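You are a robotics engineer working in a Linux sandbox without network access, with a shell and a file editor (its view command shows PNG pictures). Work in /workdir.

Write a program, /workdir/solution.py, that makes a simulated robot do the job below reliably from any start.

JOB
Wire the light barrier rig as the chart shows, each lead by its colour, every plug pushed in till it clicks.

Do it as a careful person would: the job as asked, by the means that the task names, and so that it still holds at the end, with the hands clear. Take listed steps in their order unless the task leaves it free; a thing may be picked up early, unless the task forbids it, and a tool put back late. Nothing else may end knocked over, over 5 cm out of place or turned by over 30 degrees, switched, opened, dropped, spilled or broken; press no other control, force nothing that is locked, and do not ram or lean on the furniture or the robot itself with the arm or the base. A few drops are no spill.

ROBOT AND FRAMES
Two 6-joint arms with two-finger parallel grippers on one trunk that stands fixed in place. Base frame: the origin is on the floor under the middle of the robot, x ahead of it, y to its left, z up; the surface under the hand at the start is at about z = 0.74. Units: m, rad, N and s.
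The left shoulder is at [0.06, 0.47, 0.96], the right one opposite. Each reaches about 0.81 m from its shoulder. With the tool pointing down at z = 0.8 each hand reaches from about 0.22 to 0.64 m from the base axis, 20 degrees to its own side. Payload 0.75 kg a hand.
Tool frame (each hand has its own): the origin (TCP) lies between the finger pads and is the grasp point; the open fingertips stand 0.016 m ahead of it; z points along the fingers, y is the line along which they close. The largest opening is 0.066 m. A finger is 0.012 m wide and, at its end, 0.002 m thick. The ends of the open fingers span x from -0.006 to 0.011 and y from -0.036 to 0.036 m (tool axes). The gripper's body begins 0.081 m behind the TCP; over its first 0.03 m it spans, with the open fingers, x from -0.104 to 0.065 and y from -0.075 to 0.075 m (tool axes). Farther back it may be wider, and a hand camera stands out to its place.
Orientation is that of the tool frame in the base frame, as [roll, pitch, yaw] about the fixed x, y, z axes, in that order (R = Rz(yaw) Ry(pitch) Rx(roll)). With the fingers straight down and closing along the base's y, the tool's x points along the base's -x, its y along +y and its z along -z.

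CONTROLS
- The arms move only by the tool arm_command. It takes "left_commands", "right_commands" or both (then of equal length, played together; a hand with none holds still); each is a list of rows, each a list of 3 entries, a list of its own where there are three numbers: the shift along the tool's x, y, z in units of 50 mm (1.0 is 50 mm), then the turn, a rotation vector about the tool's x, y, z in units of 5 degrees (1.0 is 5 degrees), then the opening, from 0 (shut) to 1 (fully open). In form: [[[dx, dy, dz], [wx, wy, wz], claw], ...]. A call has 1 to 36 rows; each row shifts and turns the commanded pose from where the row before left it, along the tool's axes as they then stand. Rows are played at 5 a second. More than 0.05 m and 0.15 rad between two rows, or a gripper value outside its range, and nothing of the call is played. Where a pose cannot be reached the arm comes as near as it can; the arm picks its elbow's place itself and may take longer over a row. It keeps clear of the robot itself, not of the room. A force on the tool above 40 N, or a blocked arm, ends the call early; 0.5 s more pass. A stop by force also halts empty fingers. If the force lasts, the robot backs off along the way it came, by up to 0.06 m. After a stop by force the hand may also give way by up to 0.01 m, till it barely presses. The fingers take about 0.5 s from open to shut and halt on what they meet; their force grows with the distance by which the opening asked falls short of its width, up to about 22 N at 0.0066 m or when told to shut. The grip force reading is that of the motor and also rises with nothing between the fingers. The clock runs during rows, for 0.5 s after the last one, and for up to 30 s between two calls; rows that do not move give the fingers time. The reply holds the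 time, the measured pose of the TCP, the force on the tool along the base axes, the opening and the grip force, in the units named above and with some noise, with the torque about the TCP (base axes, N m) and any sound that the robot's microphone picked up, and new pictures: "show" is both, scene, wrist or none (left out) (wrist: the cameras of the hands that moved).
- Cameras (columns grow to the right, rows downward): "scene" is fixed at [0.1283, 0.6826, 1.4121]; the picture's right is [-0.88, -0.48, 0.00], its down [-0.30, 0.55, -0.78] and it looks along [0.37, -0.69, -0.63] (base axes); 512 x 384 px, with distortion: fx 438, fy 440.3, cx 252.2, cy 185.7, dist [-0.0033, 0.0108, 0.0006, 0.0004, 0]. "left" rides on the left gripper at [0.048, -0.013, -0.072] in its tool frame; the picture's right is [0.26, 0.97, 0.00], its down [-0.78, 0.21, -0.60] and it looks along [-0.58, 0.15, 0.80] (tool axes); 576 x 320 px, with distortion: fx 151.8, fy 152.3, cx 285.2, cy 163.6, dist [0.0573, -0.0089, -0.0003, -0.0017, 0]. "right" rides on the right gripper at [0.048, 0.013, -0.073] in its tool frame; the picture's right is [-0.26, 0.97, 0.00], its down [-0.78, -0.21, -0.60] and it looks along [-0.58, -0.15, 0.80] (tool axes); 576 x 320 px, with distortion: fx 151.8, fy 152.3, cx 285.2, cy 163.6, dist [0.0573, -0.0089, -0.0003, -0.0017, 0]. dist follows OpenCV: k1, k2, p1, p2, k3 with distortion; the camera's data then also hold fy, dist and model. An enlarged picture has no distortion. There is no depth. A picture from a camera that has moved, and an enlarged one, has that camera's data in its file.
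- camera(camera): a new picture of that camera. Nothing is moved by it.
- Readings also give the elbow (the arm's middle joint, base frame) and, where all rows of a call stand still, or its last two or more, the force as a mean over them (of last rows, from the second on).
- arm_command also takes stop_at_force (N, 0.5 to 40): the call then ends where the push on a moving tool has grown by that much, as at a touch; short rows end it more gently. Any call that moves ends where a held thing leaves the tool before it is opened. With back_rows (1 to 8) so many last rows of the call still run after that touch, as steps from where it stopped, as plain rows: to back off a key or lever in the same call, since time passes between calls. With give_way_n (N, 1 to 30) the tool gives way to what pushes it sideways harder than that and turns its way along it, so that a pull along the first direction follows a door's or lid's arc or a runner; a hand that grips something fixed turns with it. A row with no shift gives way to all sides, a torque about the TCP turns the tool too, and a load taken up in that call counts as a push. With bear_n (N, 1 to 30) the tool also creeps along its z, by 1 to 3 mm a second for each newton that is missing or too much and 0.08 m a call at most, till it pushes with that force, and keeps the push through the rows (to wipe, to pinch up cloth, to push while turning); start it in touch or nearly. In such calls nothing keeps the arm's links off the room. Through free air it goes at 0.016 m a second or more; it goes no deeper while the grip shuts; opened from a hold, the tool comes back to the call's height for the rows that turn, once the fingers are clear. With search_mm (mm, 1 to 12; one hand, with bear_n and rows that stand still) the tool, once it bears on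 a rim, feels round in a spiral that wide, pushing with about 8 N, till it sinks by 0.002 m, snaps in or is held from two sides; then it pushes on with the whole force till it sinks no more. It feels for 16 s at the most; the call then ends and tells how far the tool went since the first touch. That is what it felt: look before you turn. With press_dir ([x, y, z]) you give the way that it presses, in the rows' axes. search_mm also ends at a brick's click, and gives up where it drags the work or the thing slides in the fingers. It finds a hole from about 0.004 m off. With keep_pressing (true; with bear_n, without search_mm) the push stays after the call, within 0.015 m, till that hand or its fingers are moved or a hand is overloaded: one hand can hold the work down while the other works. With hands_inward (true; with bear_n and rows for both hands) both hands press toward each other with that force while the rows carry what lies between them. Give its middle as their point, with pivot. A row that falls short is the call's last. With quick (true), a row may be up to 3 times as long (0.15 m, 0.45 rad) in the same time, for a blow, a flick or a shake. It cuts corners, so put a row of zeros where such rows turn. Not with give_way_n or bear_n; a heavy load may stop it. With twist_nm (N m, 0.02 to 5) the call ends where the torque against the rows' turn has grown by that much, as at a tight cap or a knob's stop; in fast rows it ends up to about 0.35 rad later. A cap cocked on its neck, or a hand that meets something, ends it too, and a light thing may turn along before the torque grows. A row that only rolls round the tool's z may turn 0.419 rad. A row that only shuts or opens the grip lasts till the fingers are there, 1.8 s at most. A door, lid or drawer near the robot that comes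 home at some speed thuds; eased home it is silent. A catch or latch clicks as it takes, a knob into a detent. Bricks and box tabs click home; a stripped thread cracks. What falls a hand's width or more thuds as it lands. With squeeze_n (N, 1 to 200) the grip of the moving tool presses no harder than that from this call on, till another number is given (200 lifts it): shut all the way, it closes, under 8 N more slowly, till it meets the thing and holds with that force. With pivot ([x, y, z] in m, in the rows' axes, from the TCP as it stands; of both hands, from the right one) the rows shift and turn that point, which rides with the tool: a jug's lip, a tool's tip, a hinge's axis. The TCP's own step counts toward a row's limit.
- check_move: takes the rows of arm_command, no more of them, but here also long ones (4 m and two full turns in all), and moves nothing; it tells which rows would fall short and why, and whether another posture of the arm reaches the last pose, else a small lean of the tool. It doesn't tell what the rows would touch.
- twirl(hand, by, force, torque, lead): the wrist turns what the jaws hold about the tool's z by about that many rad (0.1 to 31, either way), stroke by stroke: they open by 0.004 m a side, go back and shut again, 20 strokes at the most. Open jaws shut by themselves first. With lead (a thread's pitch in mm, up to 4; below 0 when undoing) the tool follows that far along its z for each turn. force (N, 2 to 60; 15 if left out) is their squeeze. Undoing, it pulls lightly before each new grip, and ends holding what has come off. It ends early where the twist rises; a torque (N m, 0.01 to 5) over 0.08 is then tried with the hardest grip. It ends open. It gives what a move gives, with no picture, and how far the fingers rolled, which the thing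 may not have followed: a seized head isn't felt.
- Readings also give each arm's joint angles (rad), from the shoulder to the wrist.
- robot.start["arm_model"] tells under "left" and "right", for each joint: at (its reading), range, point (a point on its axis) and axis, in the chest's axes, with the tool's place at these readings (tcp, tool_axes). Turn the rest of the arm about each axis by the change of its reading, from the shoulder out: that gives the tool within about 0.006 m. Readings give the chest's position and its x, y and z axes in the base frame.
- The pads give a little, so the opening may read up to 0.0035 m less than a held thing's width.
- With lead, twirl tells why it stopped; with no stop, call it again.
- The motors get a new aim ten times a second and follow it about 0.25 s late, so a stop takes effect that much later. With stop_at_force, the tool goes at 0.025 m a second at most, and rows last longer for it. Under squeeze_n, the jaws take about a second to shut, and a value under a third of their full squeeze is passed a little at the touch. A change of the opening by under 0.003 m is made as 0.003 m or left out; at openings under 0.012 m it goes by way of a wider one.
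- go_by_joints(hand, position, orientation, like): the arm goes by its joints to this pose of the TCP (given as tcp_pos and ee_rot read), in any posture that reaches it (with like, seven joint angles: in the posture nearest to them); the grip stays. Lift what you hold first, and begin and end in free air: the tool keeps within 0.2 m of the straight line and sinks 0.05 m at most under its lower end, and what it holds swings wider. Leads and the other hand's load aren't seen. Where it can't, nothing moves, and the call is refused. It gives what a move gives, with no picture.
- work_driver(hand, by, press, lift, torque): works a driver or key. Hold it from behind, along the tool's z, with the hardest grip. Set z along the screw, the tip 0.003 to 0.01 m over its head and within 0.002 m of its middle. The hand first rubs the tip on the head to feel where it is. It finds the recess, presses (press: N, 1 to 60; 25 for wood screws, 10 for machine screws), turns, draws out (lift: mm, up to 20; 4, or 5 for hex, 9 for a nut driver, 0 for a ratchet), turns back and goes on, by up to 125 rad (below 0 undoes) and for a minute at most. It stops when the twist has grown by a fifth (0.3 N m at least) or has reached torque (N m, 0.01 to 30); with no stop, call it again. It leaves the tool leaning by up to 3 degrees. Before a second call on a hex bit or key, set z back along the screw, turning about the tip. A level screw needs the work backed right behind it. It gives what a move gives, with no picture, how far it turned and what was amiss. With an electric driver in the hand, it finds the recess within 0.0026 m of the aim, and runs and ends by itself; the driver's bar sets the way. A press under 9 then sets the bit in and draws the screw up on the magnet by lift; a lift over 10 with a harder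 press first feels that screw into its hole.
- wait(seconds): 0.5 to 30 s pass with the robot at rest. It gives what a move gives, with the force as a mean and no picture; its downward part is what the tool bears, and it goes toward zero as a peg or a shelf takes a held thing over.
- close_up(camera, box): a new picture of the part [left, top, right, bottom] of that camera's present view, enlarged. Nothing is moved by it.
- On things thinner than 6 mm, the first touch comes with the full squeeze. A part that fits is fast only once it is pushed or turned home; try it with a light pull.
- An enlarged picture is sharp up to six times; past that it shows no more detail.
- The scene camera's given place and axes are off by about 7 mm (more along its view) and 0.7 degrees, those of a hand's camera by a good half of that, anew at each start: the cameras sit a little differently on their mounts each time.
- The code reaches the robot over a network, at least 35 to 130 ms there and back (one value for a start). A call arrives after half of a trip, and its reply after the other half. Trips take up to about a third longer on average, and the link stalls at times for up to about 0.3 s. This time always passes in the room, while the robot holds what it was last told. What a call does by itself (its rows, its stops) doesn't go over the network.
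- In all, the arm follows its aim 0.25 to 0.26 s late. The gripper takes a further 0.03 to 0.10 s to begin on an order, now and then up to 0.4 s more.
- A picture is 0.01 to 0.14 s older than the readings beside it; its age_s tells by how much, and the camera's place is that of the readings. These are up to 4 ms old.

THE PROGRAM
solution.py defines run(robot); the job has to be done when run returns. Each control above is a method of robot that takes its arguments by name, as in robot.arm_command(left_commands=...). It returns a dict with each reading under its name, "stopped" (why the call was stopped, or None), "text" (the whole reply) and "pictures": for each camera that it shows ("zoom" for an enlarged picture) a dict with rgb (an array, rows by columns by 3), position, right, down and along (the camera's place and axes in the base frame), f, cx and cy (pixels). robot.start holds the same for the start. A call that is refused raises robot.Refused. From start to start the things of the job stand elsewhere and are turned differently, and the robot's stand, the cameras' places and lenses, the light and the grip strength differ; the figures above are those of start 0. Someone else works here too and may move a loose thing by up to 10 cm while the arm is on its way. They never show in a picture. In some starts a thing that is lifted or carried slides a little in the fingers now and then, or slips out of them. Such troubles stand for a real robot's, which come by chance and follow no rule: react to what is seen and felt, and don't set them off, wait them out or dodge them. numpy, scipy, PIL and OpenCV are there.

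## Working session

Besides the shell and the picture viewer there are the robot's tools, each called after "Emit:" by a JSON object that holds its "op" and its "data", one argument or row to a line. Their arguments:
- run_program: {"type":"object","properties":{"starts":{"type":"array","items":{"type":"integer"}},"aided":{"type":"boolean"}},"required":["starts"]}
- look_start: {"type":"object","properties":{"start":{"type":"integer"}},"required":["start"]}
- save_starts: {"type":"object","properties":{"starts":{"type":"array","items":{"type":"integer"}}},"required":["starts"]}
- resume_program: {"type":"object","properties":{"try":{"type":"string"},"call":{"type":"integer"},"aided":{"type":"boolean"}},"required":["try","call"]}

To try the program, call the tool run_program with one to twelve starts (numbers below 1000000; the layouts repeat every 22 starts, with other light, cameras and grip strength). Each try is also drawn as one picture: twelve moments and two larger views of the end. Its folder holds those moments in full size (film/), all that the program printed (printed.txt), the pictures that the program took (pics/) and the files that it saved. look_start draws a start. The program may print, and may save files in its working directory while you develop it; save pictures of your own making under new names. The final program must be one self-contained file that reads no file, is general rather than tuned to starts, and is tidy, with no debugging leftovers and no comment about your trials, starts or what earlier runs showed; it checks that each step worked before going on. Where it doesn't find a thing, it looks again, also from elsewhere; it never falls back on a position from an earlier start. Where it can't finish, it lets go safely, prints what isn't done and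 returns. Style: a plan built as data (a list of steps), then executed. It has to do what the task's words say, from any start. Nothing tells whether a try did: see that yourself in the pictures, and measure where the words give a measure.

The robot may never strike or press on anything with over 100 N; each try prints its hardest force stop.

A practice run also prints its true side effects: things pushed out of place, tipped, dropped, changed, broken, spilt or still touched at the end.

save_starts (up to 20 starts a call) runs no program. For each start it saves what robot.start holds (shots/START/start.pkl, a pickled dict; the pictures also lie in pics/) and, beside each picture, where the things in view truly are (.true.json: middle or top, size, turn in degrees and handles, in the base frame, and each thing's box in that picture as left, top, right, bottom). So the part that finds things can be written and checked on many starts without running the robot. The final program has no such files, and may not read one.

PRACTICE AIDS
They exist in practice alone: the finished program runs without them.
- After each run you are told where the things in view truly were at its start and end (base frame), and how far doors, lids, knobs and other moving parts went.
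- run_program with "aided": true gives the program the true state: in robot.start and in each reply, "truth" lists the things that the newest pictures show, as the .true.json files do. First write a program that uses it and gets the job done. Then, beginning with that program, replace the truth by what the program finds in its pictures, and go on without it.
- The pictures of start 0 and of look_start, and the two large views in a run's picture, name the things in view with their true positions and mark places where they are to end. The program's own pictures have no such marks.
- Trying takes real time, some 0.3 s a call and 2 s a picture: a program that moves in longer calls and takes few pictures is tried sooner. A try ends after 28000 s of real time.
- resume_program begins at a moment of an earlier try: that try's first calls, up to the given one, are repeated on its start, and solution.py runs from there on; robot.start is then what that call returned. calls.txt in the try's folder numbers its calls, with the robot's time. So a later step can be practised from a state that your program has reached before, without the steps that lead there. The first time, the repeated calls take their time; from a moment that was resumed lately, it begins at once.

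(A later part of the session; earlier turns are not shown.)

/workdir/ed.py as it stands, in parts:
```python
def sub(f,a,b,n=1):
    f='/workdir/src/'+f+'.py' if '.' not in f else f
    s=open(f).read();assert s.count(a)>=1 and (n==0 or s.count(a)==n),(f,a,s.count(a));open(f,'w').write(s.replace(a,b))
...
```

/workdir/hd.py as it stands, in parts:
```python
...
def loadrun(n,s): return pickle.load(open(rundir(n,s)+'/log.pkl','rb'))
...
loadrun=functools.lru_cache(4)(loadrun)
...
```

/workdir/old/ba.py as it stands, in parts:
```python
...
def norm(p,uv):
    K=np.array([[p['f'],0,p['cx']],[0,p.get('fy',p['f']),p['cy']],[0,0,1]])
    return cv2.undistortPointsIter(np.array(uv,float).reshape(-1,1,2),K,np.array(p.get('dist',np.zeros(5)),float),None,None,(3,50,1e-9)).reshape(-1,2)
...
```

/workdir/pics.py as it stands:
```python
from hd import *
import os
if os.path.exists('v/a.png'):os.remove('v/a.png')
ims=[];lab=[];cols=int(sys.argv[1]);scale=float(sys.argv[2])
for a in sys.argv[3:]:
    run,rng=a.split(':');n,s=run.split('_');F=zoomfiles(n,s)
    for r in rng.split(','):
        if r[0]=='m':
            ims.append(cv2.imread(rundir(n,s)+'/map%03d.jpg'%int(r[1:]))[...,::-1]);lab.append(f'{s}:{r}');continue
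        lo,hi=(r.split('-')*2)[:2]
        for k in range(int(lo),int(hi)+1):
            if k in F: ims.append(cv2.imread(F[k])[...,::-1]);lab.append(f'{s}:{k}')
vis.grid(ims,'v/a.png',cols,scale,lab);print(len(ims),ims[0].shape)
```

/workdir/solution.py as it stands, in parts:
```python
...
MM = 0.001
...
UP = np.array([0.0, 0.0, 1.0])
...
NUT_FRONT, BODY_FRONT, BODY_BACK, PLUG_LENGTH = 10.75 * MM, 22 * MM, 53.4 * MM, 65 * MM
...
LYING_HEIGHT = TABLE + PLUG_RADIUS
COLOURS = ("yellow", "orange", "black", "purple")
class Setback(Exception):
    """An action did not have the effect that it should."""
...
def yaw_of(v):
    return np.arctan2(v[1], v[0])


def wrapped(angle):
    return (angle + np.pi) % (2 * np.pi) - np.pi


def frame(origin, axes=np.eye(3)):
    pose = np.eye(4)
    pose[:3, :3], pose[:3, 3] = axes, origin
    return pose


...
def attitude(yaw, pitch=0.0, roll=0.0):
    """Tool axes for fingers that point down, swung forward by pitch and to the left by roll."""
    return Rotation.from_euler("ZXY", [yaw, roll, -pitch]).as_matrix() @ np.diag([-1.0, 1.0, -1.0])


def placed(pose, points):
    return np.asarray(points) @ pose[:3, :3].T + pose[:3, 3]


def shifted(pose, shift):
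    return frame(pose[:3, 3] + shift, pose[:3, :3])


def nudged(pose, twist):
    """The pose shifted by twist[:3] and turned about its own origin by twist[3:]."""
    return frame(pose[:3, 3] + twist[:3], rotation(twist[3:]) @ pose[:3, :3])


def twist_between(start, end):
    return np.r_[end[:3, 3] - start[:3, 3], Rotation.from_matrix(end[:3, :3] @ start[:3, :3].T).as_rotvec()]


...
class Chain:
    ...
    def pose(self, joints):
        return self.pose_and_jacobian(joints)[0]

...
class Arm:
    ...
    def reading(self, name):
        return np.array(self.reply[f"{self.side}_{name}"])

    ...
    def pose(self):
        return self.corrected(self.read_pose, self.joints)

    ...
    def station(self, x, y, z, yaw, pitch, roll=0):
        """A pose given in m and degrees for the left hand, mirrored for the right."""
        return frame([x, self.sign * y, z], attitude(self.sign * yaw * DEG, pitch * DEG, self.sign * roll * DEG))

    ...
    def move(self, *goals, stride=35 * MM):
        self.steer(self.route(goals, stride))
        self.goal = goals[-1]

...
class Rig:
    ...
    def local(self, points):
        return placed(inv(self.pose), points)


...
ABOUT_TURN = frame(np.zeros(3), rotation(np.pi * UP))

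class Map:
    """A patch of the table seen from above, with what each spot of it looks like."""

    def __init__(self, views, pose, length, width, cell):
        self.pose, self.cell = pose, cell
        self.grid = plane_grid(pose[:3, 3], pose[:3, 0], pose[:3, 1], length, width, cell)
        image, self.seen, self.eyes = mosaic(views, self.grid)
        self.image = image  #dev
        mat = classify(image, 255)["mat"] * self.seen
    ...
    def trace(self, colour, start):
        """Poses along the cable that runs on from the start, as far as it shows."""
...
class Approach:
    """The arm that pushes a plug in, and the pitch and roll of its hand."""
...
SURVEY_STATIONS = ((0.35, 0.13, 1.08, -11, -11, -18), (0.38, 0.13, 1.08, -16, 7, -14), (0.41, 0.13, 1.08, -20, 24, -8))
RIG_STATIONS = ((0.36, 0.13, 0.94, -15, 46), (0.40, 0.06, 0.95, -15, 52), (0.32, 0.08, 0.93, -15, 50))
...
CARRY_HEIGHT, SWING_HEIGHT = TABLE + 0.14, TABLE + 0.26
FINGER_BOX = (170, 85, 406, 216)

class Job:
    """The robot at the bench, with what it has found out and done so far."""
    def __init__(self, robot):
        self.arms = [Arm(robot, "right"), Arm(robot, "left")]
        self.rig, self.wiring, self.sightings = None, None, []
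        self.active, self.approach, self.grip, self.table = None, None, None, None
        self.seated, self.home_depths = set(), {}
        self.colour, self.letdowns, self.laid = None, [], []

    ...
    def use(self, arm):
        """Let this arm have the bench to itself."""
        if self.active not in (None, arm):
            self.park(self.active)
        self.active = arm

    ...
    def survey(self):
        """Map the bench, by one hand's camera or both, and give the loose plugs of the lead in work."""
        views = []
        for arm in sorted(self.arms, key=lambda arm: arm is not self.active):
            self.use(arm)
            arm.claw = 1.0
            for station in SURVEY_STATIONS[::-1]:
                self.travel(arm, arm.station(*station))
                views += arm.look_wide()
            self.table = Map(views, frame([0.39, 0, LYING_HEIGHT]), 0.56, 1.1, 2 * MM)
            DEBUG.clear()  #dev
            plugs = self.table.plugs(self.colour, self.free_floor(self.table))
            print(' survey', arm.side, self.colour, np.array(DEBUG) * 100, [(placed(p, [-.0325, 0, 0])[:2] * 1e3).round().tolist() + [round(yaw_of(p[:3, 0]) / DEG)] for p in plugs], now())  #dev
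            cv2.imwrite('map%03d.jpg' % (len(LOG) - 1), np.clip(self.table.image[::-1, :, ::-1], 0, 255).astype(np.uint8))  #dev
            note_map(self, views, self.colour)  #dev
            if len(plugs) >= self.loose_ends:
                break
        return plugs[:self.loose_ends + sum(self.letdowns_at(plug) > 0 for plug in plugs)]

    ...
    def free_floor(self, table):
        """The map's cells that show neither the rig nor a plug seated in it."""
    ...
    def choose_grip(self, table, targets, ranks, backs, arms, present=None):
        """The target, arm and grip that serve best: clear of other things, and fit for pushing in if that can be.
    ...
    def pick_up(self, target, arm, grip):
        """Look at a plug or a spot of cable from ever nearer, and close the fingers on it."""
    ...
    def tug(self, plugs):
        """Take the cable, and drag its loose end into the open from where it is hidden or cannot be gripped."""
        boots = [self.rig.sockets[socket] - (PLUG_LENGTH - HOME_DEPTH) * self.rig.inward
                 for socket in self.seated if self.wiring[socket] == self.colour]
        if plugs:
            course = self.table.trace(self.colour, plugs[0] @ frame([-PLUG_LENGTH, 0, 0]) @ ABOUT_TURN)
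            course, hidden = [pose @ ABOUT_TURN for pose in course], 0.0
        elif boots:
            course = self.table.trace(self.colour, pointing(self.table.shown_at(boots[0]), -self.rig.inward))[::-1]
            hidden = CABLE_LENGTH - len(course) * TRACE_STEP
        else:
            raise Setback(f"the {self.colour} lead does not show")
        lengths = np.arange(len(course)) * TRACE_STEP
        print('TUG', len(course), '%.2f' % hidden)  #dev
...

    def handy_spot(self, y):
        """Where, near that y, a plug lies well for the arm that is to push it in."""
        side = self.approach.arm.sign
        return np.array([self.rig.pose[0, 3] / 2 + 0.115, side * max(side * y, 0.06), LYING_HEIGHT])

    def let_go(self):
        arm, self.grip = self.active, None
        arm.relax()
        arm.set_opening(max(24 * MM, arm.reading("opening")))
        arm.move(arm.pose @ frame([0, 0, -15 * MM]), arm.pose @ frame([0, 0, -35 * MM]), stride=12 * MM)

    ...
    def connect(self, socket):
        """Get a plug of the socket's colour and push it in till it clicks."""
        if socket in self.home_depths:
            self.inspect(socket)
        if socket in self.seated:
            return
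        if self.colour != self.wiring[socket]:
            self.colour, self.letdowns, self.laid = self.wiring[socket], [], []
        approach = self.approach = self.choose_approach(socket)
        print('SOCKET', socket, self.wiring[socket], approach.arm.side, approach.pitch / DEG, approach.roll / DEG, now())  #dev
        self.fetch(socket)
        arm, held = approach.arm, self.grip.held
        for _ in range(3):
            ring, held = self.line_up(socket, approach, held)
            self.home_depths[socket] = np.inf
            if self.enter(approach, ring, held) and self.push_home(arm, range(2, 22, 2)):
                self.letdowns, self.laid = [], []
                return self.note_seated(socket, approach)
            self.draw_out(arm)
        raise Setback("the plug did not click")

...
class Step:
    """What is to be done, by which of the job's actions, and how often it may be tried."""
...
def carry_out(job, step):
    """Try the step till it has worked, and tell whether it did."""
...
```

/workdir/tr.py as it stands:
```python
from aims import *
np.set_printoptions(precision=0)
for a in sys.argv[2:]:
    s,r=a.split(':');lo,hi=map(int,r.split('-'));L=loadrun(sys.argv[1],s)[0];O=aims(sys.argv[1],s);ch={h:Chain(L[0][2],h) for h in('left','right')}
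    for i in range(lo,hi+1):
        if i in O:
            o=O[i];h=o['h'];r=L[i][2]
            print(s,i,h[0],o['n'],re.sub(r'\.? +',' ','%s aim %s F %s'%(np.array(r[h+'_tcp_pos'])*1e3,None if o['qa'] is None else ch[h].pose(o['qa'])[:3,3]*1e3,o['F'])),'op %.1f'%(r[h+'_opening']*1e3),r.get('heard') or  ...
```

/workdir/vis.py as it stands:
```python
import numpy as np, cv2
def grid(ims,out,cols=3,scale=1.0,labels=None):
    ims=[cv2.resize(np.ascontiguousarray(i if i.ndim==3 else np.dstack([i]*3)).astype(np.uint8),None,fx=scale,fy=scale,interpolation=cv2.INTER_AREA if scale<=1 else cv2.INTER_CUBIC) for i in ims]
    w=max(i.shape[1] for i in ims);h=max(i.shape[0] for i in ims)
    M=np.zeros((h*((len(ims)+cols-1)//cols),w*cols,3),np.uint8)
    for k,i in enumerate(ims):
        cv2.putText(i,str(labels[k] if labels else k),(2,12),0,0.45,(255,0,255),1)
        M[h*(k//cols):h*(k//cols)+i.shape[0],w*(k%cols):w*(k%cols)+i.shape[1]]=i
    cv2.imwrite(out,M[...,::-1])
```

View /workdir/v/a.png

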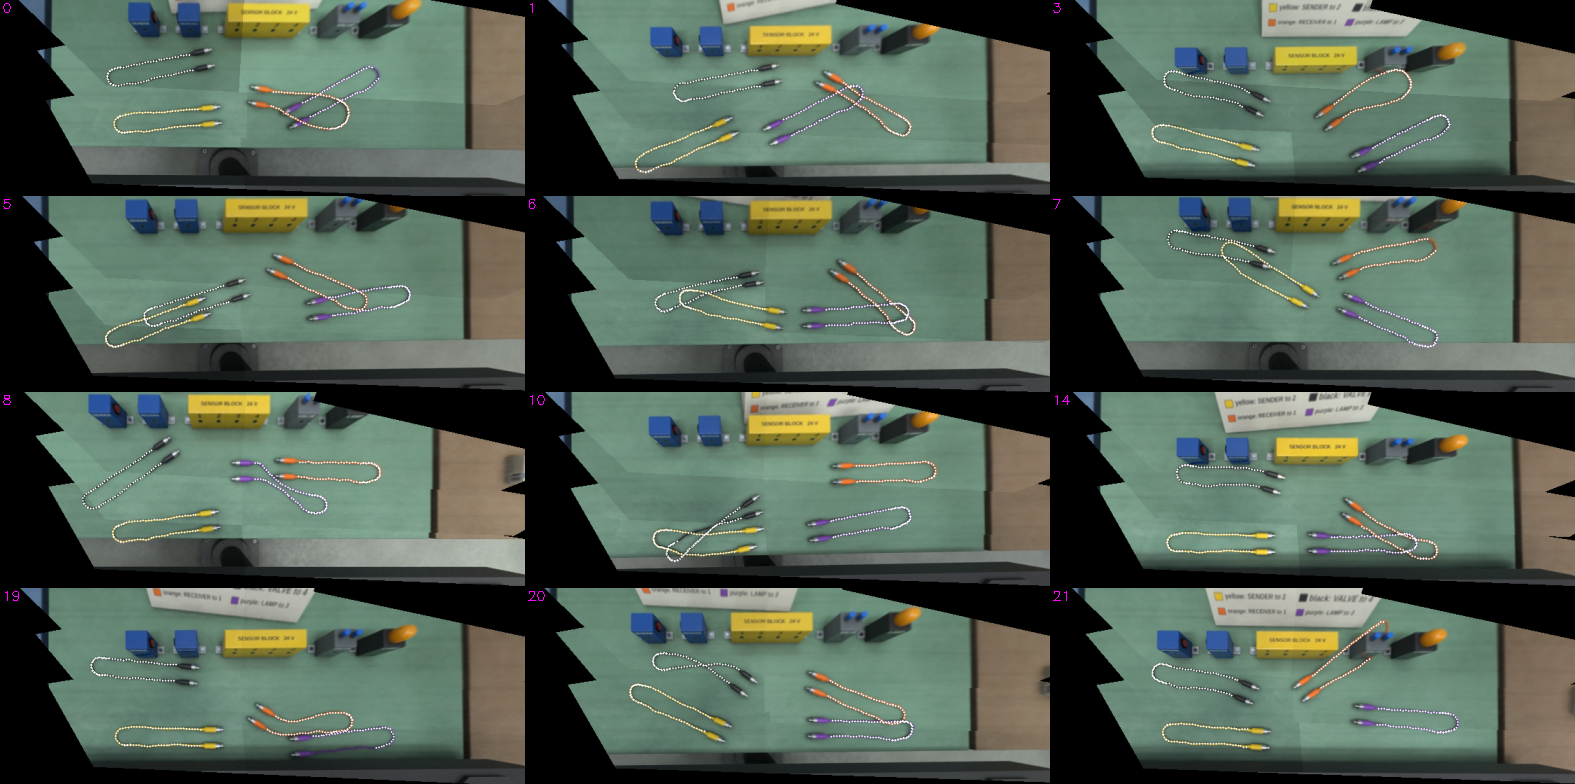

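```bash
cd /workdir && python pics.py 4 0.68 24_19:500,501,533,534,562,590 24_7:367,368,617,618,644,670 24_1:176,177; grep -n -A22 "SOCKET 4" runs/024_start1/out.txt | cut -c1-150 | head -26;  grep -B17 "!! 383" runs/024_start7/out.txt | cut -c1-150; grep -A16 "\[490 " runs/024_start19/out.txt | cut -c1-150
```

```text
12 (320, 576, 3)
68:SOCKET 4 purple right 20.0 8.0 [157 t=146]
69- survey left purple [139.7 137.7 -45.6] [[275.0, 30.0, 112], [312.0, 40.0, 120]] [166 t=152]
70-  grip right cost 0.70 [25. 20.  0.  0.] clutter 0.11
71-  look [-0.1  3.  -2.6 -0.8 -0.3 10.7] truth [-4.3 -0.1  3.1] [169 t=161]
72-  grip right cost 0.02 [31. 20.  0.  0.] clutter 0.00
73-  look [-0.2 -0.7  0.9 -2.5 -1.1  1.5] truth [-3.8 -0.5  2. ] [171 t=163]
74-   down 12 [-4.6  0.  11.1]   down 4 [-0.8 -0.3  3.7]   down 0 [ 0.6 -1.4  0.1]
75-  opening 13.9 32.4
76-  front 0.0
77-  held [-1.9 -0.4 -1.8 -8.3  0.4] sup 0.95 like 1.49 truth [ 1.1 -1.3  0.6] [177 t=174]
78-  ring [ 0.9 -0.8 -0.5] score 0.82 unexpl 0.04 blur 0.7
79-     at -15.0 [-17.2   2.4  -0.1] [-0.   0.1  0.1] [-15.2 -16.8   1.9]
80-     at -9.0 [-8.6  0.2 -0.4] [-0.   0.1 -0.1] [-15.7 -17.9   2.8]
81-     at -4.0 [-4.8  1.1  0.3] [-0.   0.1  0. ] [-16.5 -18.5   2. ]
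82-     at  1.5 [ 1.2  0.1 -0.7] [-0.1  0.2  0. ] [-17.4 -17.4   2.4]
83-     F  2 [ 2.   0.1 -0.6] [-0.3  0.2  0. ] [-20.2 -17.3   1.5]
84-     F  4 [ 2.4  0.1 -0.6] [-0.3  0.2  0. ] [-21.5 -18.3   0.1]
85-     F  6 [ 3.   0.1 -0.6] [-0.1  0.3  0.3] [-22.5 -16.7   1.3]
86-     F  8 [ 5.1 -0.  -0.8] [ 0.1  0.  -0.1] [-24.  -16.9   0.8]
87-     F 10 [ 6.4  0.1 -0.5] [ 0.2 -0.2 -0.3] [-12.8  -2.5   3.5]
88-     F 12 [ 6.9  0.1 -0.6] [ 0.4 -0.2 -0.4] [-30.9 -19.8   2.3]
89-     F 14 [ 7.9  0.3 -0.7] [ 0.5 -0.2 -0.8] [-33.1 -20.7   3.6]
90-   !! 191 stopped in row 1 (right hand): the force on the tool passed its limit at 40 N (the readings are from after the stop); the commanded pose 
--
95:SOCKET 4 purple right 20.0 8.0 [201 t=198]
96- survey right purple [137.9 137.7 -52.3] [[325.0, 88.0, 112], [408.0, -2.0, 7]] [210 t=203]
   down 12 [-4.4 -0.8 10. ]   down 4 [-3.  -1.2  3.2]   down 0 [-1.   0.2  0.8]
  opening 13.6 25.0
  front 0.0
  held [ 0.7  0.5 -0.8 -0.6 -0.6] sup 0.85 like 1.38 truth [-2.8  3.9  0.2] [368 t=398]
  ring [ 0.4  0.1 -0.3] score 0.73 unexpl 0.04 blur 0.7
     at -15.0 [-16.5   0.2  -0.5] [-0.   0.3  0.1] [-13.6 -13.3   2.8]
     at -9.0 [-9.5  0.6 -1.1] [0.  0.3 0.2] [-15.4 -14.    2.9]
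     at -4.0 [-5.1  0.8 -0.6] [-0.1  0.1  0.1] [-15.4 -14.    2.6]
     at  1.5 [ 1.7 -0.2 -0.2] [-0.1 -0.   0.1] [-16.2 -13.5   3.1]
     F  2 [ 1.8  0.2 -0.3] [-0.1  0.1  0.1] [-16.7 -13.2   1.1]
     F  4 [ 3.   0.4 -0.2] [-0.1  0.  -0.2] [-18.7 -13.5   2.3]
     F  6 [ 3.7  0.5 -0.3] [-0.2 -0.   0.1] [-22.9 -14.    1.2]
     F  8 [ 4.7  0.5 -0.3] [ 0.  -0.1 -0.2] [-12.3  -3.6   3. ]
     F 10 [ 5.5  0.5 -0.3] [ 0.1 -0.2  0.2] [-21.7  -9.7   1.3]
     F 12 [ 6.7  0.2 -0.3] [ 0.3 -0.3 -0.1] [-23.6 -10.2   1.5]
     F 14 [ 8.   0.6 -0.7] [ 0.7 -0.4 -0.5] [-17.8  -2.6   3.7]
     F 16 [10.2  0.3 -0.4] [ 0.8 -0.6 -0.2] [-27.9 -10.6   0.9]
   !! 383 stopped in row 1 (right hand): the force on the tool passed its limit at 40 N (the readings are from after the stop); the commanded pose is 
 survey right black [130.7 -73.6] [[349.0, 92.0, 68]] [490 t=560]
  grip right cost 0.07 [31. 20.  0.  0.] clutter 0.01
  look [  1.9  -2.1  -3.7 -28.2  13.9 -74.1] truth [-8.2  5.7  3.9] [492 t=566]
  grip right cost 0.04 [31. 20.  0.  0.] clutter 0.00
  look [-0.1 -0.3  0.6 -0.8  0.5  2.9] truth [-7.9  5.8  3.2] [494 t=568]
   down 12 [-3.6  0.  11.2]   down 4 [ 0.4 -0.5  4.6]   down 0 [ 0.2 -0.6  0.7]
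  opening 14.2 22.1
  front 0.0
  held [-2.5 -0.3  0.1 -2.6 -0.3] sup 0.88 like 1.39 truth [-8.9 -2.1  1.5] [500 t=577]
  ring [ 6.4 -3.1 -0.6] score 0.14 unexpl 0.11 blur 21432714.3
     at -15.0 [-15.3   1.9   0.2] [ 0.  -0.3  0.2] [ -9.9 -12.4   2.4]
     at -9.0 [-8.5  0.1  0.6] [ 0.1 -0.3  0.1] [-10.9 -13.9   3.6]
     at -4.0 [-4.7  1.7  0.5] [ 0.2 -0.3  0.3] [-11.2 -12.8   2.6]
     at  1.5 [-3.2  2.7 -0.1] [-0.2  0.3  0.2] [-14.8 -15.6   5. ]
     F  2 [-2.8  2.8 -0.1] [-0.1  0.4  0.3] [-12.6  -9.9   4.3]
     F  4 [-0.7  2.9  0.4] [0.1 0.3 0.2] [-10.2  -5.8   2.9]
     F  6 [-0.1  3.   0.3] [0.  0.3 0.5] [-18.5 -14.5   2.1]
```

View /workdir/v/a.png

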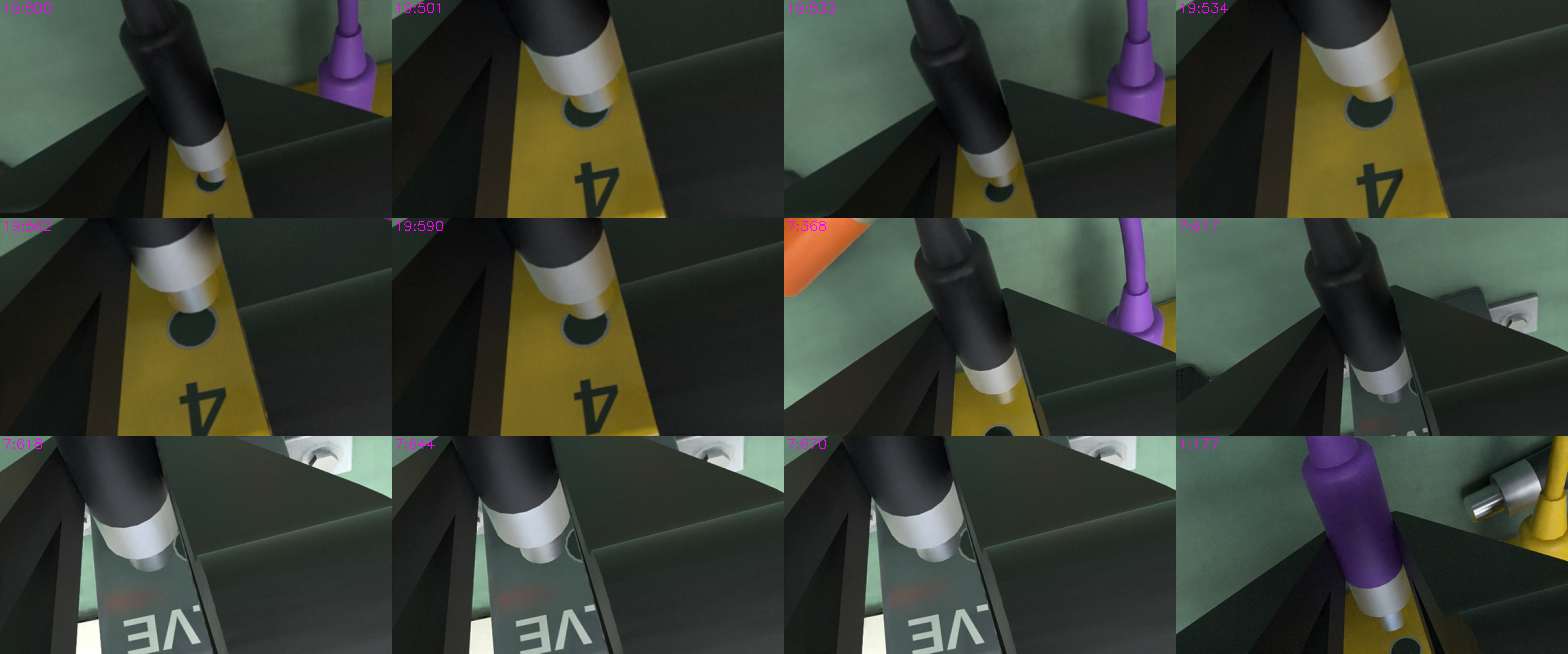

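```bash
cd /workdir && cat aims.py; python tr.py 24 7:278-283 7:532-538 7:608-619; grep -A9 "\[607 " runs/024_start7/out.txt | cut -c1-200; grep "!! 534\|!! 513\|!! 559" runs/024_start7/out.txt; python - <<'E'
from hd import *
L=loadrun(24,7)[0]
for c in(513,534): print(L[c][2]['text'][:700],'\n')
E
```

```text
from hd import *
def aims(n,s):
    """per arm_command call: side, aim joints, read joints"""
    L=loadrun(n,s)[0];st=L[0][2];ch={h:Chain(st,h) for h in('left','right')}
    rp=lambda r,h:frame(r[h+'_tcp_pos'],Rotation.from_euler('xyz',r[h+'_ee_rot']).as_matrix())
    A={h:rp(st,h) for h in ch};out={}
    for i,(nm,kw,r) in enumerate(L):
        if nm!='arm_command':continue
        h='left' if 'left_commands' in kw else 'right'
        for d,w,c in kw[h+'_commands']: A[h]=A[h]@frame(np.array(d)*.05,rotation(np.array(w)*5*DEG))
        if r['stopped'] or 'out of reach' in r['text']:A[h]=rp(r,h)
        q=np.array(r[h+'_joint angles'])[ch[h].used]
        qa=ch[h].solve(A[h],q);qr=ch[h].solve(rp(r,h),q)
        out[i]=dict(h=h,qa=qa,q=qr,J=ch[h].pose_and_jacobian(q)[1],F=np.array(r[h+'_contact_force']),M=np.array(r[h+'_moment']),t=r['clock'],n=len(kw[h+'_commands']))
    return out
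7 278 r 1 [368 -33 757.] aim [369 -35 752.] F [ -8 -12 7.] op 23.7  
7 279 r 2 [368 -33 757.] aim [369 -35 752.] F [ -8 -11 6.] op 13.7  
7 280 r 28 [ 501 -179 790.] aim [ 506 -181 788.] F [-12 -8 2.] op 13.7  
7 283 r 1 [ 514 -189 787.] aim [ 519 -189 785.] F [-11 -8 4.] op 13.7  
7 532 r 1 [443 -94 758.] aim [443 -97 753.] F [ 0 -1 3.] op 23.9  
7 533 r 2 [442 -94 757.] aim [443 -97 753.] F [ -8 -10 6.] op 13.9  
7 534 r 14 [410 -74 856.] aim [410 -74 856.] F [13 22 -4.] op 13.9 pop row 9 (right hand): the arm was blocked; the comm
7 535 r 9 [351 -52 784.] aim [333 -45 768.] F [1 3 4.] op 13.9  
7 536 r 1 [346 -50 771.] aim [325 -42 755.] F [1 3 3.] op 13.9  
7 537 r 1 [338 -47 760.] aim [320 -36 749.] F [ -8 -15 3.] op 13.9  
7 538 r 1 [354 -58 763.] aim [339 -46 765.] F [ 9 18 -7.] op 13.9  
7 608 r 16 [ 493 -210 811.] aim [ 479 -200 796.] F [2 3 4.] op 37.9  
7 610 r 1 [ 493 -211 781.] aim [ 477 -201 766.] F [2 1 5.] op 23.9  
7 612 r 1 [ 490 -208 770.] aim [ 474 -198 755.] F [4 2 4.] op 23.9  
7 613 r 1 [ 488 -209 760.] aim [ 474 -200 745.] F [-2 -1 4.] op 23.9  
7 614 r 1 [ 488 -209 757.] aim [ 476 -202 742.] F [-5 -2 8.] op 23.4  
7 615 r 2 [ 489 -208 757.] aim [ 476 -202 742.] F [-10 -6 7.] op 13.7  
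7 616 r 18 [ 516 -195 798.] aim [ 506 -181 788.] F [-12 -8 2.] op 13.7  
7 619 r 13 [ 402 -161 782.] aim [ 388 -149 772.] F [-7 -8 4.] op 13.7  
 survey right black [122.4 -74.1] [[492.0, -211.0, -52]] [607 t=682]
  grip right cost -0.07 [31. 20.  0.  0.] clutter 0.00
  look [  0.1  -1.2  -3.6 -17.  -13.   13.2] truth [-6.9  1.8  5. ] [609 t=688]
  grip right cost -0.07 [31. 20.  0.  0.] clutter 0.00
  look [-0.2  0.5  1.6 10.   7.7 -6. ] truth [-6.5  1.4  2.9] [611 t=690]
   down 12 [-1.6  1.3 13.7]   down 4 [-2.3 -0.6  3.9]   down 0 [-2.3 -0.7  0.7]
  opening 13.7 25.3
  front 0.0
  held [ 1.   0.4  0.7 -0.1 -0.8] sup 0.90 like 1.40 truth [-2.3  3.8  1. ] [617 t=698]
  SETBACK the socket does not show [618 t=698]
   !! 513 stopped in row 7 (right hand): the held thing left the tool; the commanded pose is now the measured one thud 
   !! 534 stopped in row 9 (right hand): the arm was blocked; the commanded pose is now the measured one pop 
   !! 559 stopped in row 5 (left hand): the held thing left the tool; the commanded pose is now the measured one None 
clock: 568.0
left_tcp_pos: [0.2963, 0.4328, 1.0512]
left_ee_rot: [3.096, -0.023, 2.903]
left_contact_force: [-0.4, 0.2, 1.6]
left_moment: [0.15, 0.1, 0.01]
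left_opening: 0.0657
left_grasp_force: 0.0
left_joint angles: [0.194, -0.382, 0.0, 1.986, -0.047, 1.559, -0.045]
left_elbow: [0.0038, 0.481, 1.2612]
right_tcp_pos: [0.36, -0.0845, 0.8813]
right_ee_rot: [2.48, 0.274, 2.377]
right_contact_force: [1.0, -0.1, 0.7]
right_moment: [0.23, 0.15, 0.09]
right_opening: 0.0
right_grasp_force: 20.0
right_joint angles: [1.056, 0.305, 0.0, 1.974, -1.012, 0.435, 2.573]
right_elbow: [0.1321, -0.3422, 1.228]
right joints allow a turn about the tool's z of: [0.524, -5.585]
chest position: [-0.0, -0.0, 0.9603 

clock: 594.4
left_tcp_pos: [0.2959, 0.4326, 1.0507]
left_ee_rot: [3.098, -0.023, 2.902]
left_contact_force: [-1.4, 0.2, -0.9]
left_moment: [0.06, 0.04, -0.02]
left_opening: 0.0657
left_grasp_force: 0.0
left_joint angles: [0.194, -0.382, 0.0, 1.988, -0.045, 1.557, -0.045]
left_elbow: [0.0041, 0.4809, 1.2609]
right_tcp_pos: [0.4099, -0.0744, 0.856]
right_ee_rot: [-3.086, 0.363, 2.227]
right_contact_force: [12.6, 22.0, -3.7]
right_moment: [-0.11, 0.18, -0.1]
right_opening: 0.0139
right_grasp_force: 25.0
right_joint angles: [0.967, 0.852, 0.0, 0.955, -0.326, 1.51, 1.941]
right_elbow: [0.21, -0.2521, 1.1128]
right joints allow a turn about the tool's z of: [1.047, -4.887]
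chest position: [-0.0001 
```

```bash
cd /workdir && cp -r src old/src_ctx5 && cat ed.py build.py && cat > e1.py <<'E'
from ed import *
sub('g_job','''frame([0.39, 0, LYING_HEIGHT]), 0.56, 1.1, 2 * MM)''','''frame([0.39, self.rig.pose[1, 3], LYING_HEIGHT]), 0.56, 1.2, 2 * MM)''')
sub('g_job','''    def handy_spot(self, y):''','''    def turn_to(self, colour):
        if self.colour != colour:
            self.colour, self.letdowns, self.laid = colour, [], []

    def find_leads(self):
        """Note where, in the rig's frame, each lead's plugs lie."""
        for colour in COLOURS:
            self.turn_to(colour)
            plugs = self.table.plugs(colour, self.free_floor(self.table))[:2] if self.table else []
            if not (plugs := plugs or self.survey()):
                raise Setback(f"the {colour} lead does not show")
            self.places[colour] = self.rig.local(np.mean([plug[:3, 3] for plug in plugs], axis=0))

    def pull_aside(self, colour):
        """Draw the lead outward by its bend, so that no other lead comes to lie over its plugs."""
        self.turn_to(colour)
        x, y, _ = self.places[colour]
        arm = next(arm for arm in self.arms if arm.sign * y >= 0)
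        lane = REAR_LANE if any(other[0] > x and other[1] * y > 0 for other in self.places.values()) else FRONT_LANE
        self.approach = Approach(arm, 0.0, 0.0)
        self.use(arm)
        for _ in range(3):
            if not (plugs := self.survey()):
                raise Setback(f"the {colour} lead does not show")
            tips = np.mean([plug[:3, 3] for plug in plugs], axis=0)
            x, y, z = self.rig.local(tips)
            print('ASIDE', colour[0], np.round(self.rig.local([p[:3, 3] for p in plugs])[:, :2] * 1e3).astype(int).tolist())  #dev
            if arm.sign * y > 0.23:
                return
            goal = placed(self.rig.pose, [lane + np.clip(0.6 * (lane - x), -0.03, 0.04), arm.sign * 0.585, z])
            spots = [spot for plug in plugs[:2] for spot in self.table.trace(colour, tail_of(plug))[26:37]]
            shortfalls = [0.31 - norm(spot[:3, 3] - tips) for spot in spots]
            if not (choice := self.choose_grip(self.table, spots, 20 * np.array(shortfalls), [0], [arm])):
                raise Setback(f"no hand can get at the {colour} lead's bend")
            self.pick_up(*choice)
            start = shifted(arm.pose, 25 * MM * UP)
            swing = wrapped(yaw_of(goal - tips) - yaw_of(start[:3, 3] - tips))
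            upright = attitude(yaw_of(choice[0][:3, 0]) + self.grip.turn + swing)
            arm.move(start, frame(goal + 30 * MM * UP, upright), frame(goal + 15 * MM * UP, upright), stride=15 * MM)
            self.let_go()
        raise Setback(f"the {colour} lead does not follow")

    def handy_spot(self, y):''')
sub('g_job','''        if self.colour != self.wiring[socket]:
            self.colour, self.letdowns, self.laid = self.wiring[socket], [], []
''','''        self.turn_to(self.wiring[socket])
''')
sub('g_job','plugs[0] @ frame([-PLUG_LENGTH, 0, 0]) @ ABOUT_TURN','tail_of(plugs[0])')
sub('g_job','self.seated, self.home_depths = set(), {}','self.seated, self.home_depths, self.places = set(), {}, {}')
sub('g_job','FINGER_BOX =','FRONT_LANE, REAR_LANE = -0.09, -0.20\nFINGER_BOX =')
sub('e_plugs','''class Map:''','''def tail_of(plug):
    """The pose at which the cable leaves the plug, pointing along the cable."""
    return plug @ frame([-PLUG_LENGTH, 0, 0]) @ ABOUT_TURN


class Map:''')
E
python e1.py && python build.py && cat >> solution.py <<'E'

def _run(robot):
    job = Job(robot)
    plan = [Step("move the hands aside", job.stand_clear)]
    plan += [Step(f"measure the rig with the {arm.side} hand", job.measure_rig, (arm,)) for arm in job.arms]
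    plan += [Step("read the chart", job.read_wiring), Step('find', job.find_leads)]
    plan += [Step('aside', job.pull_aside, (c,), 2) for c in ('black','yellow','purple')]
    for s in plan:
        if not carry_out(job, s): carry_out(job, Step("let go", job.recover))
    arm = job.active
    for k in range(3):
        arm.move(arm.station(*SURVEY_STATIONS[0]))
        if k:
            arm.aim = nudged(arm.aim, np.array([.01,-.01,.01,.02,0,.03])*(k-1))
            r = robot.go_by_joints(hand=arm.side, position=arm.aim[:3,3].tolist(), orientation=Rotation.from_matrix(arm.aim[:3,:3]).as_euler('xyz').tolist(), like=arm.reading('joint angles').tolist())
            t=arm.reply['clock'];arm.reply = r
            print('GO', twist_between(arm.aim, arm.read_pose)*1e3, r['clock']-t, r['stopped'])
        arm.move(arm.station(*RIG_STATIONS[0]))
        print('MISS', twist_between(arm.goal, arm.pose)*1e3)
E
```

```text
def sub(f,a,b,n=1):
    f='/workdir/src/'+f+'.py' if '.' not in f else f
    s=open(f).read();assert s.count(a)>=1 and (n==0 or s.count(a)==n),(f,a,s.count(a));open(f,'w').write(s.replace(a,b))
def cut(f,a,b,new):
    f='/workdir/src/'+f+'.py';s=open(f).read();i=s.index(a);j=s.index(b,i+1) if b else len(s);open(f,'w').write(s[:i]+new+s[j:])
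import glob,sys,re
def text(final=False,extra=None):
    s=''
    for f in sorted(glob.glob('/workdir/src/[a-z]*.py')):
        t=open(f).read();s+=('\n' if s else '')+t
    if final: return ''.join(l for l in s.splitlines(True) if not l.rstrip().endswith('#dev'))
    return s+'\nDEBUG=[]\n'+(open(extra).read() if extra else '')+open('/workdir/devtail.py').read()
if __name__=='__main__':
    a=sys.argv[1:];s=text(a==['final'],a[0] if a and a[0]!='final' else None);compile(s,'solution.py','exec');open('/workdir/solution.py','w').write(s);print(len(s.splitlines()),'lines')
1516 lines
```

Emit:
{"op": "run_program", "data": {
  "starts": [0,3,5,7,10,14,19,8]
}}

```text
start 0: the program ran to its end; ended at 206 s after 186 calls; force stops 0; side effects: none; picture: runs/025_start0/film.png
truly, at the start (base frame, m): yellow lead middle [0.324, 0.308, 0.743]; yellow plug middle [0.316, 0.149, 0.747], turned 178.0 degrees; yellow plug middle [0.362, 0.153, 0.747], turned 16.0 degrees; orange lead middle [0.36, -0.143, 0.748]; orange plug middle [0.373, 0.012, 0.747], turned 164.0 degrees; orange plug middle [0.418, 0.004, 0.747], turned -7.0 degrees; black lead middle [0.468, 0.329, 0.743]; black plug middle [0.477, 0.169, 0.747], turned 180.0 degrees; black plug middle [0.522, 0.179, 0.747], turned -176.0 degrees; purple lead middle [0.415, -0.232, 0.743]; purple plug middle [0.32, -0.104, 0.747], turned -158.0 degrees; purple plug middle [0.36, -0.082, 0.747], turned 36.0 degrees
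truly, at the end (base frame, m): yellow lead middle [0.362, 0.474, 0.743]; yellow plug middle [0.304, 0.327, 0.747], turned 170.0 degrees; yellow plug middle [0.376, 0.309, 0.748], turned 21.0 degrees; orange lead middle [0.427, -0.244, 0.747]; orange plug middle [0.363, -0.104, 0.748], turned 20.0 degrees; orange plug middle [0.43, -0.078, 0.748], turned -176.0 degrees; black lead middle [0.453, 0.47, 0.743]; black plug middle [0.439, 0.318, 0.748], turned 163.0 degrees; black plug middle [0.501, 0.308, 0.748], turned 48.0 degrees; purple lead middle [0.498, -0.47, 0.743]; purple plug middle [0.436, -0.328, 0.747], turned -169.0 degrees; purple plug middle [0.452, -0.316, 0.747], turned -158.0 degrees; wiring chart middle [0.739, 0.058, 0.873], turned -88.0 degrees

start 3: the program ran to its end; ended at 258 s after 191 calls; force stops 0; side effects: none; picture: runs/025_start3/film.png
truly, at the start (base frame, m): yellow lead middle [0.274, 0.339, 0.743]; yellow plug middle [0.211, 0.192, 0.747], turned 157.0 degrees; yellow plug middle [0.256, 0.18, 0.747], turned -5.0 degrees; orange lead middle [0.41, -0.189, 0.743]; orange plug middle [0.32, -0.064, 0.747], turned -150.0 degrees; orange plug middle [0.357, -0.038, 0.747], turned 38.0 degrees; black lead middle [0.428, 0.305, 0.743]; black plug middle [0.359, 0.166, 0.747], turned 139.0 degrees; black plug middle [0.399, 0.145, 0.747], turned 150.0 degrees; purple lead middle [0.28, -0.297, 0.743]; purple plug middle [0.237, -0.143, 0.747], turned 32.0 degrees; wiring chart middle [0.668, -0.07, 0.873], turned -90.0 degrees
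truly, at the end (base frame, m): yellow lead middle [0.282, 0.484, 0.745]; yellow plug middle [0.234, 0.329, 0.748], turned 176.0 degrees; yellow plug middle [0.342, 0.326, 0.748], turned -169.0 degrees; orange lead middle [0.409, -0.189, 0.743]; orange plug middle [0.319, -0.063, 0.748], turned -153.0 degrees; orange plug middle [0.357, -0.038, 0.747], turned 38.0 degrees; black lead middle [0.332, 0.506, 0.745]; black plug middle [0.345, 0.392, 0.748], turned 179.0 degrees; black plug middle [0.386, 0.321, 0.748], turned 18.0 degrees; purple lead middle [0.328, -0.445, 0.75]; purple plug middle [0.346, -0.321, 0.748], turned 176.0 degrees; purple plug middle [0.366, -0.263, 0.748], turned -11.0 degrees; wiring chart middle [0.668, -0.07, 0.873], turned -90.0 degrees

start 5: the program ran to its end; ended at 221 s after 168 calls; force stops 0; side effects: none; picture: runs/025_start5/film.png
truly, at the start (base frame, m): yellow lead middle [0.296, 0.335, 0.744]; yellow plug middle [0.324, 0.178, 0.747], turned -167.0 degrees; yellow plug middle [0.368, 0.192, 0.747], turned 140.0 degrees; orange lead middle [0.402, -0.197, 0.743]; orange plug middle [0.446, -0.043, 0.747], turned 146.0 degrees; orange plug middle [0.487, -0.062, 0.747], turned 143.0 degrees; black lead middle [0.353, 0.224, 0.743]; black plug middle [0.377, 0.065, 0.747], turned 180.0 degrees; black plug middle [0.421, 0.079, 0.747], turned -174.0 degrees; purple lead middle [0.367, -0.316, 0.744]; purple plug middle [0.318, -0.163, 0.747], turned 150.0 degrees; purple plug middle [0.365, -0.157, 0.747], turned 13.0 degrees
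truly, at the end (base frame, m): yellow lead middle [0.319, 0.381, 0.743]; yellow plug middle [0.325, 0.178, 0.748], turned 74.0 degrees; yellow plug middle [0.519, 0.415, 0.748], turned -94.0 degrees; orange lead middle [0.429, -0.226, 0.743]; orange plug middle [0.432, -0.076, 0.748], turned 112.0 degrees; orange plug middle [0.485, -0.068, 0.748], turned 32.0 degrees; black lead middle [0.532, 0.489, 0.746]; black plug middle [0.449, 0.361, 0.748], turned -39.0 degrees; black plug middle [0.549, 0.323, 0.748], turned 175.0 degrees; purple lead middle [0.351, -0.528, 0.749]; purple plug middle [0.313, -0.363, 0.748], turned 4.0 degrees; purple plug middle [0.339, -0.408, 0.748], turned -18.0 degrees

start 7: the program ran to its end; ended at 212 s after 183 calls; force stops 0; side effects: none; picture: runs/025_start7/film.png
truly, at the start (base frame, m): yellow lead middle [0.46, 0.162, 0.743]; yellow plug middle [0.362, 0.043, 0.747], turned 149.0 degrees; yellow plug middle [0.397, 0.011, 0.747], turned -27.0 degrees; orange lead middle [0.507, -0.243, 0.743]; orange plug middle [0.445, -0.101, 0.747], turned -160.0 degrees; orange plug middle [0.486, -0.082, 0.747], turned 28.0 degrees; black lead middle [0.526, 0.303, 0.744]; black plug middle [0.47, 0.155, 0.748], turned -16.0 degrees; black plug middle [0.515, 0.141, 0.747], turned 158.0 degrees; purple lead middle [0.294, -0.255, 0.743]; purple plug middle [0.333, -0.1, 0.747], turned 151.0 degrees; purple plug middle [0.375, -0.117, 0.747], turned -16.0 degrees
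truly, at the end (base frame, m): yellow lead middle [0.455, 0.236, 0.743]; yellow plug middle [0.381, 0.103, 0.748], turned 142.0 degrees; yellow plug middle [0.421, 0.071, 0.747], turned -5.0 degrees; orange lead middle [0.507, -0.243, 0.743]; orange plug middle [0.445, -0.101, 0.747], turned -160.0 degrees; orange plug middle [0.486, -0.082, 0.747], turned 28.0 degrees; black lead middle [0.495, 0.477, 0.743]; black plug middle [0.483, 0.318, 0.748], turned 6.0 degrees; black plug middle [0.539, 0.321, 0.748], turned 175.0 degrees; purple lead middle [0.323, -0.441, 0.743]; purple plug middle [0.252, -0.298, 0.748], turned 161.0 degrees; purple plug middle [0.333, -0.275, 0.748], turned 3.0 degrees

start 10: the program ran to its end; ended at 242 s after 191 calls; force stops 0; side effects: none; picture: runs/025_start10/film.png
truly, at the start (base frame, m): yellow lead middle [0.241, 0.26, 0.744]; yellow plug middle [0.219, 0.114, 0.747], turned 17.0 degrees; yellow plug middle [0.272, 0.094, 0.747], turned 6.0 degrees; orange lead middle [0.433, -0.325, 0.743]; orange plug middle [0.407, -0.167, 0.747], turned 174.0 degrees; orange plug middle [0.453, -0.166, 0.747], turned 9.0 degrees; black lead middle [0.263, 0.238, 0.748]; black plug middle [0.315, 0.096, 0.747], turned -163.0 degrees; black plug middle [0.353, 0.102, 0.747], turned -146.0 degrees; purple lead middle [0.291, -0.253, 0.743]; purple plug middle [0.244, -0.1, 0.747], turned -179.0 degrees; purple plug middle [0.289, -0.093, 0.747], turned 17.0 degrees
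truly, at the end (base frame, m): yellow lead middle [0.32, 0.475, 0.744]; yellow plug middle [0.254, 0.343, 0.748], turned 147.0 degrees; yellow plug middle [0.277, 0.312, 0.748], turned 6.0 degrees; orange lead middle [0.435, -0.324, 0.743]; orange plug middle [0.408, -0.167, 0.748], turned 122.0 degrees; orange plug middle [0.453, -0.166, 0.747], turned 15.0 degrees; black lead middle [0.3, 0.33, 0.749]; black plug middle [0.316, 0.176, 0.748], turned -170.0 degrees; black plug middle [0.341, 0.176, 0.748], turned -164.0 degrees; purple lead middle [0.373, -0.468, 0.748]; purple plug middle [0.383, -0.339, 0.748], turned 4.0 degrees; purple plug middle [0.397, -0.289, 0.748], turned -4.0 degrees; wiring chart middle [0.688, -0.088, 0.873], turned -86.0 degrees

start 14: the program ran to its end; ended at 196 s after 171 calls; force stops 0; side effects: none; picture: runs/025_start14/film.png
truly, at the start (base frame, m): yellow lead middle [0.24, 0.297, 0.743]; yellow plug middle [0.215, 0.14, 0.747], turned 171.0 degrees; yellow plug middle [0.262, 0.139, 0.747], turned 9.0 degrees; orange lead middle [0.252, -0.252, 0.745]; orange plug middle [0.309, -0.111, 0.748], turned 159.0 degrees; orange plug middle [0.349, -0.118, 0.747], turned -1.0 degrees; black lead middle [0.434, 0.271, 0.743]; black plug middle [0.392, 0.122, 0.747], turned 149.0 degrees; black plug middle [0.435, 0.109, 0.747], turned 160.0 degrees; purple lead middle [0.239, -0.177, 0.745]; purple plug middle [0.218, -0.019, 0.747], turned 179.0 degrees; purple plug middle [0.262, -0.019, 0.747], turned 175.0 degrees; wiring chart middle [0.671, 0.047, 0.873], turned -85.0 degrees
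truly, at the end (base frame, m): yellow lead middle [0.258, 0.489, 0.743]; yellow plug middle [0.22, 0.335, 0.748], turned 141.0 degrees; yellow plug middle [0.285, 0.326, 0.748], turned 30.0 degrees; orange lead middle [0.252, -0.252, 0.745]; orange plug middle [0.309, -0.111, 0.748], turned 159.0 degrees; orange plug middle [0.349, -0.118, 0.747], turned -1.0 degrees; black lead middle [0.394, 0.482, 0.743]; black plug middle [0.376, 0.32, 0.748], turned 160.0 degrees; black plug middle [0.447, 0.333, 0.748], turned 107.0 degrees; purple lead middle [0.239, -0.177, 0.745]; purple plug middle [0.218, -0.019, 0.747], turned 179.0 degrees; purple plug middle [0.262, -0.019, 0.747], turned 175.0 degrees; wiring chart middle [0.671, 0.047, 0.873], turned -85.0 degrees

start 19: the program ran to its end; ended at 225 s after 186 calls; force stops 0; side effects: none; picture: runs/025_start19/film.png
truly, at the start (base frame, m): yellow lead middle [0.239, 0.301, 0.743]; yellow plug middle [0.212, 0.143, 0.747], turned 171.0 degrees; yellow plug middle [0.259, 0.142, 0.747], turned 9.0 degrees; orange lead middle [0.27, -0.149, 0.743]; orange plug middle [0.275, 0.012, 0.747], turned 144.0 degrees; orange plug middle [0.314, -0.011, 0.747], turned -27.0 degrees; black lead middle [0.434, 0.369, 0.743]; black plug middle [0.394, 0.214, 0.747], turned 162.0 degrees; black plug middle [0.44, 0.209, 0.747], turned 166.0 degrees; purple lead middle [0.225, -0.27, 0.743]; purple plug middle [0.187, -0.114, 0.747], turned 178.0 degrees; purple plug middle [0.233, -0.11, 0.747], turned 14.0 degrees; wiring chart middle [0.685, 0.093, 0.873], turned -97.0 degrees
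truly, at the end (base frame, m): yellow lead middle [0.257, 0.494, 0.743]; yellow plug middle [0.222, 0.34, 0.748], turned 138.0 degrees; yellow plug middle [0.275, 0.332, 0.748], turned 28.0 degrees; orange lead middle [0.272, -0.148, 0.743]; orange plug middle [0.275, 0.013, 0.748], turned 140.0 degrees; orange plug middle [0.314, -0.011, 0.748], turned -21.0 degrees; black lead middle [0.389, 0.48, 0.743]; black plug middle [0.387, 0.313, 0.748], turned 151.0 degrees; black plug middle [0.447, 0.336, 0.748], turned 43.0 degrees; purple lead middle [0.356, -0.473, 0.743]; purple plug middle [0.247, -0.353, 0.748], turned -161.0 degrees; purple plug middle [0.296, -0.326, 0.747], turned 34.0 degrees; wiring chart middle [0.685, 0.093, 0.873], turned -97.0 degrees

start 8: the program ran to its end; ended at 211 s after 185 calls; force stops 0; side effects: none; picture: runs/025_start8/film.png
truly, at the start (base frame, m): yellow lead middle [0.277, 0.315, 0.743]; yellow plug middle [0.276, 0.155, 0.747], turned -179.0 degrees; yellow plug middle [0.322, 0.162, 0.747], turned 29.0 degrees; orange lead middle [0.444, -0.22, 0.743]; orange plug middle [0.427, -0.061, 0.747], turned 173.0 degrees; orange plug middle [0.473, -0.063, 0.747], turned 9.0 degrees; black lead middle [0.411, 0.415, 0.743]; black plug middle [0.481, 0.271, 0.747], turned -157.0 degrees; black plug middle [0.519, 0.297, 0.747], turned -154.0 degrees; purple lead middle [0.387, -0.079, 0.743]; purple plug middle [0.42, 0.062, 0.747], turned 176.0 degrees; purple plug middle [0.465, 0.062, 0.747], turned 6.0 degrees
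truly, at the end (base frame, m): yellow lead middle [0.351, 0.601, 0.743]; yellow plug middle [0.307, 0.45, 0.747], turned 168.0 degrees; yellow plug middle [0.324, 0.446, 0.747], turned 26.0 degrees; orange lead middle [0.456, -0.243, 0.743]; orange plug middle [0.412, -0.118, 0.748], turned 19.0 degrees; orange plug middle [0.473, -0.063, 0.747], turned 10.0 degrees; black lead middle [0.463, 0.563, 0.743]; black plug middle [0.437, 0.399, 0.748], turned 146.0 degrees; black plug middle [0.516, 0.411, 0.748], turned 4.0 degrees; purple lead middle [0.341, -0.359, 0.743]; purple plug middle [0.329, -0.217, 0.748], turned -179.0 degrees; purple plug middle [0.371, -0.199, 0.748], turned 32.0 degrees
```

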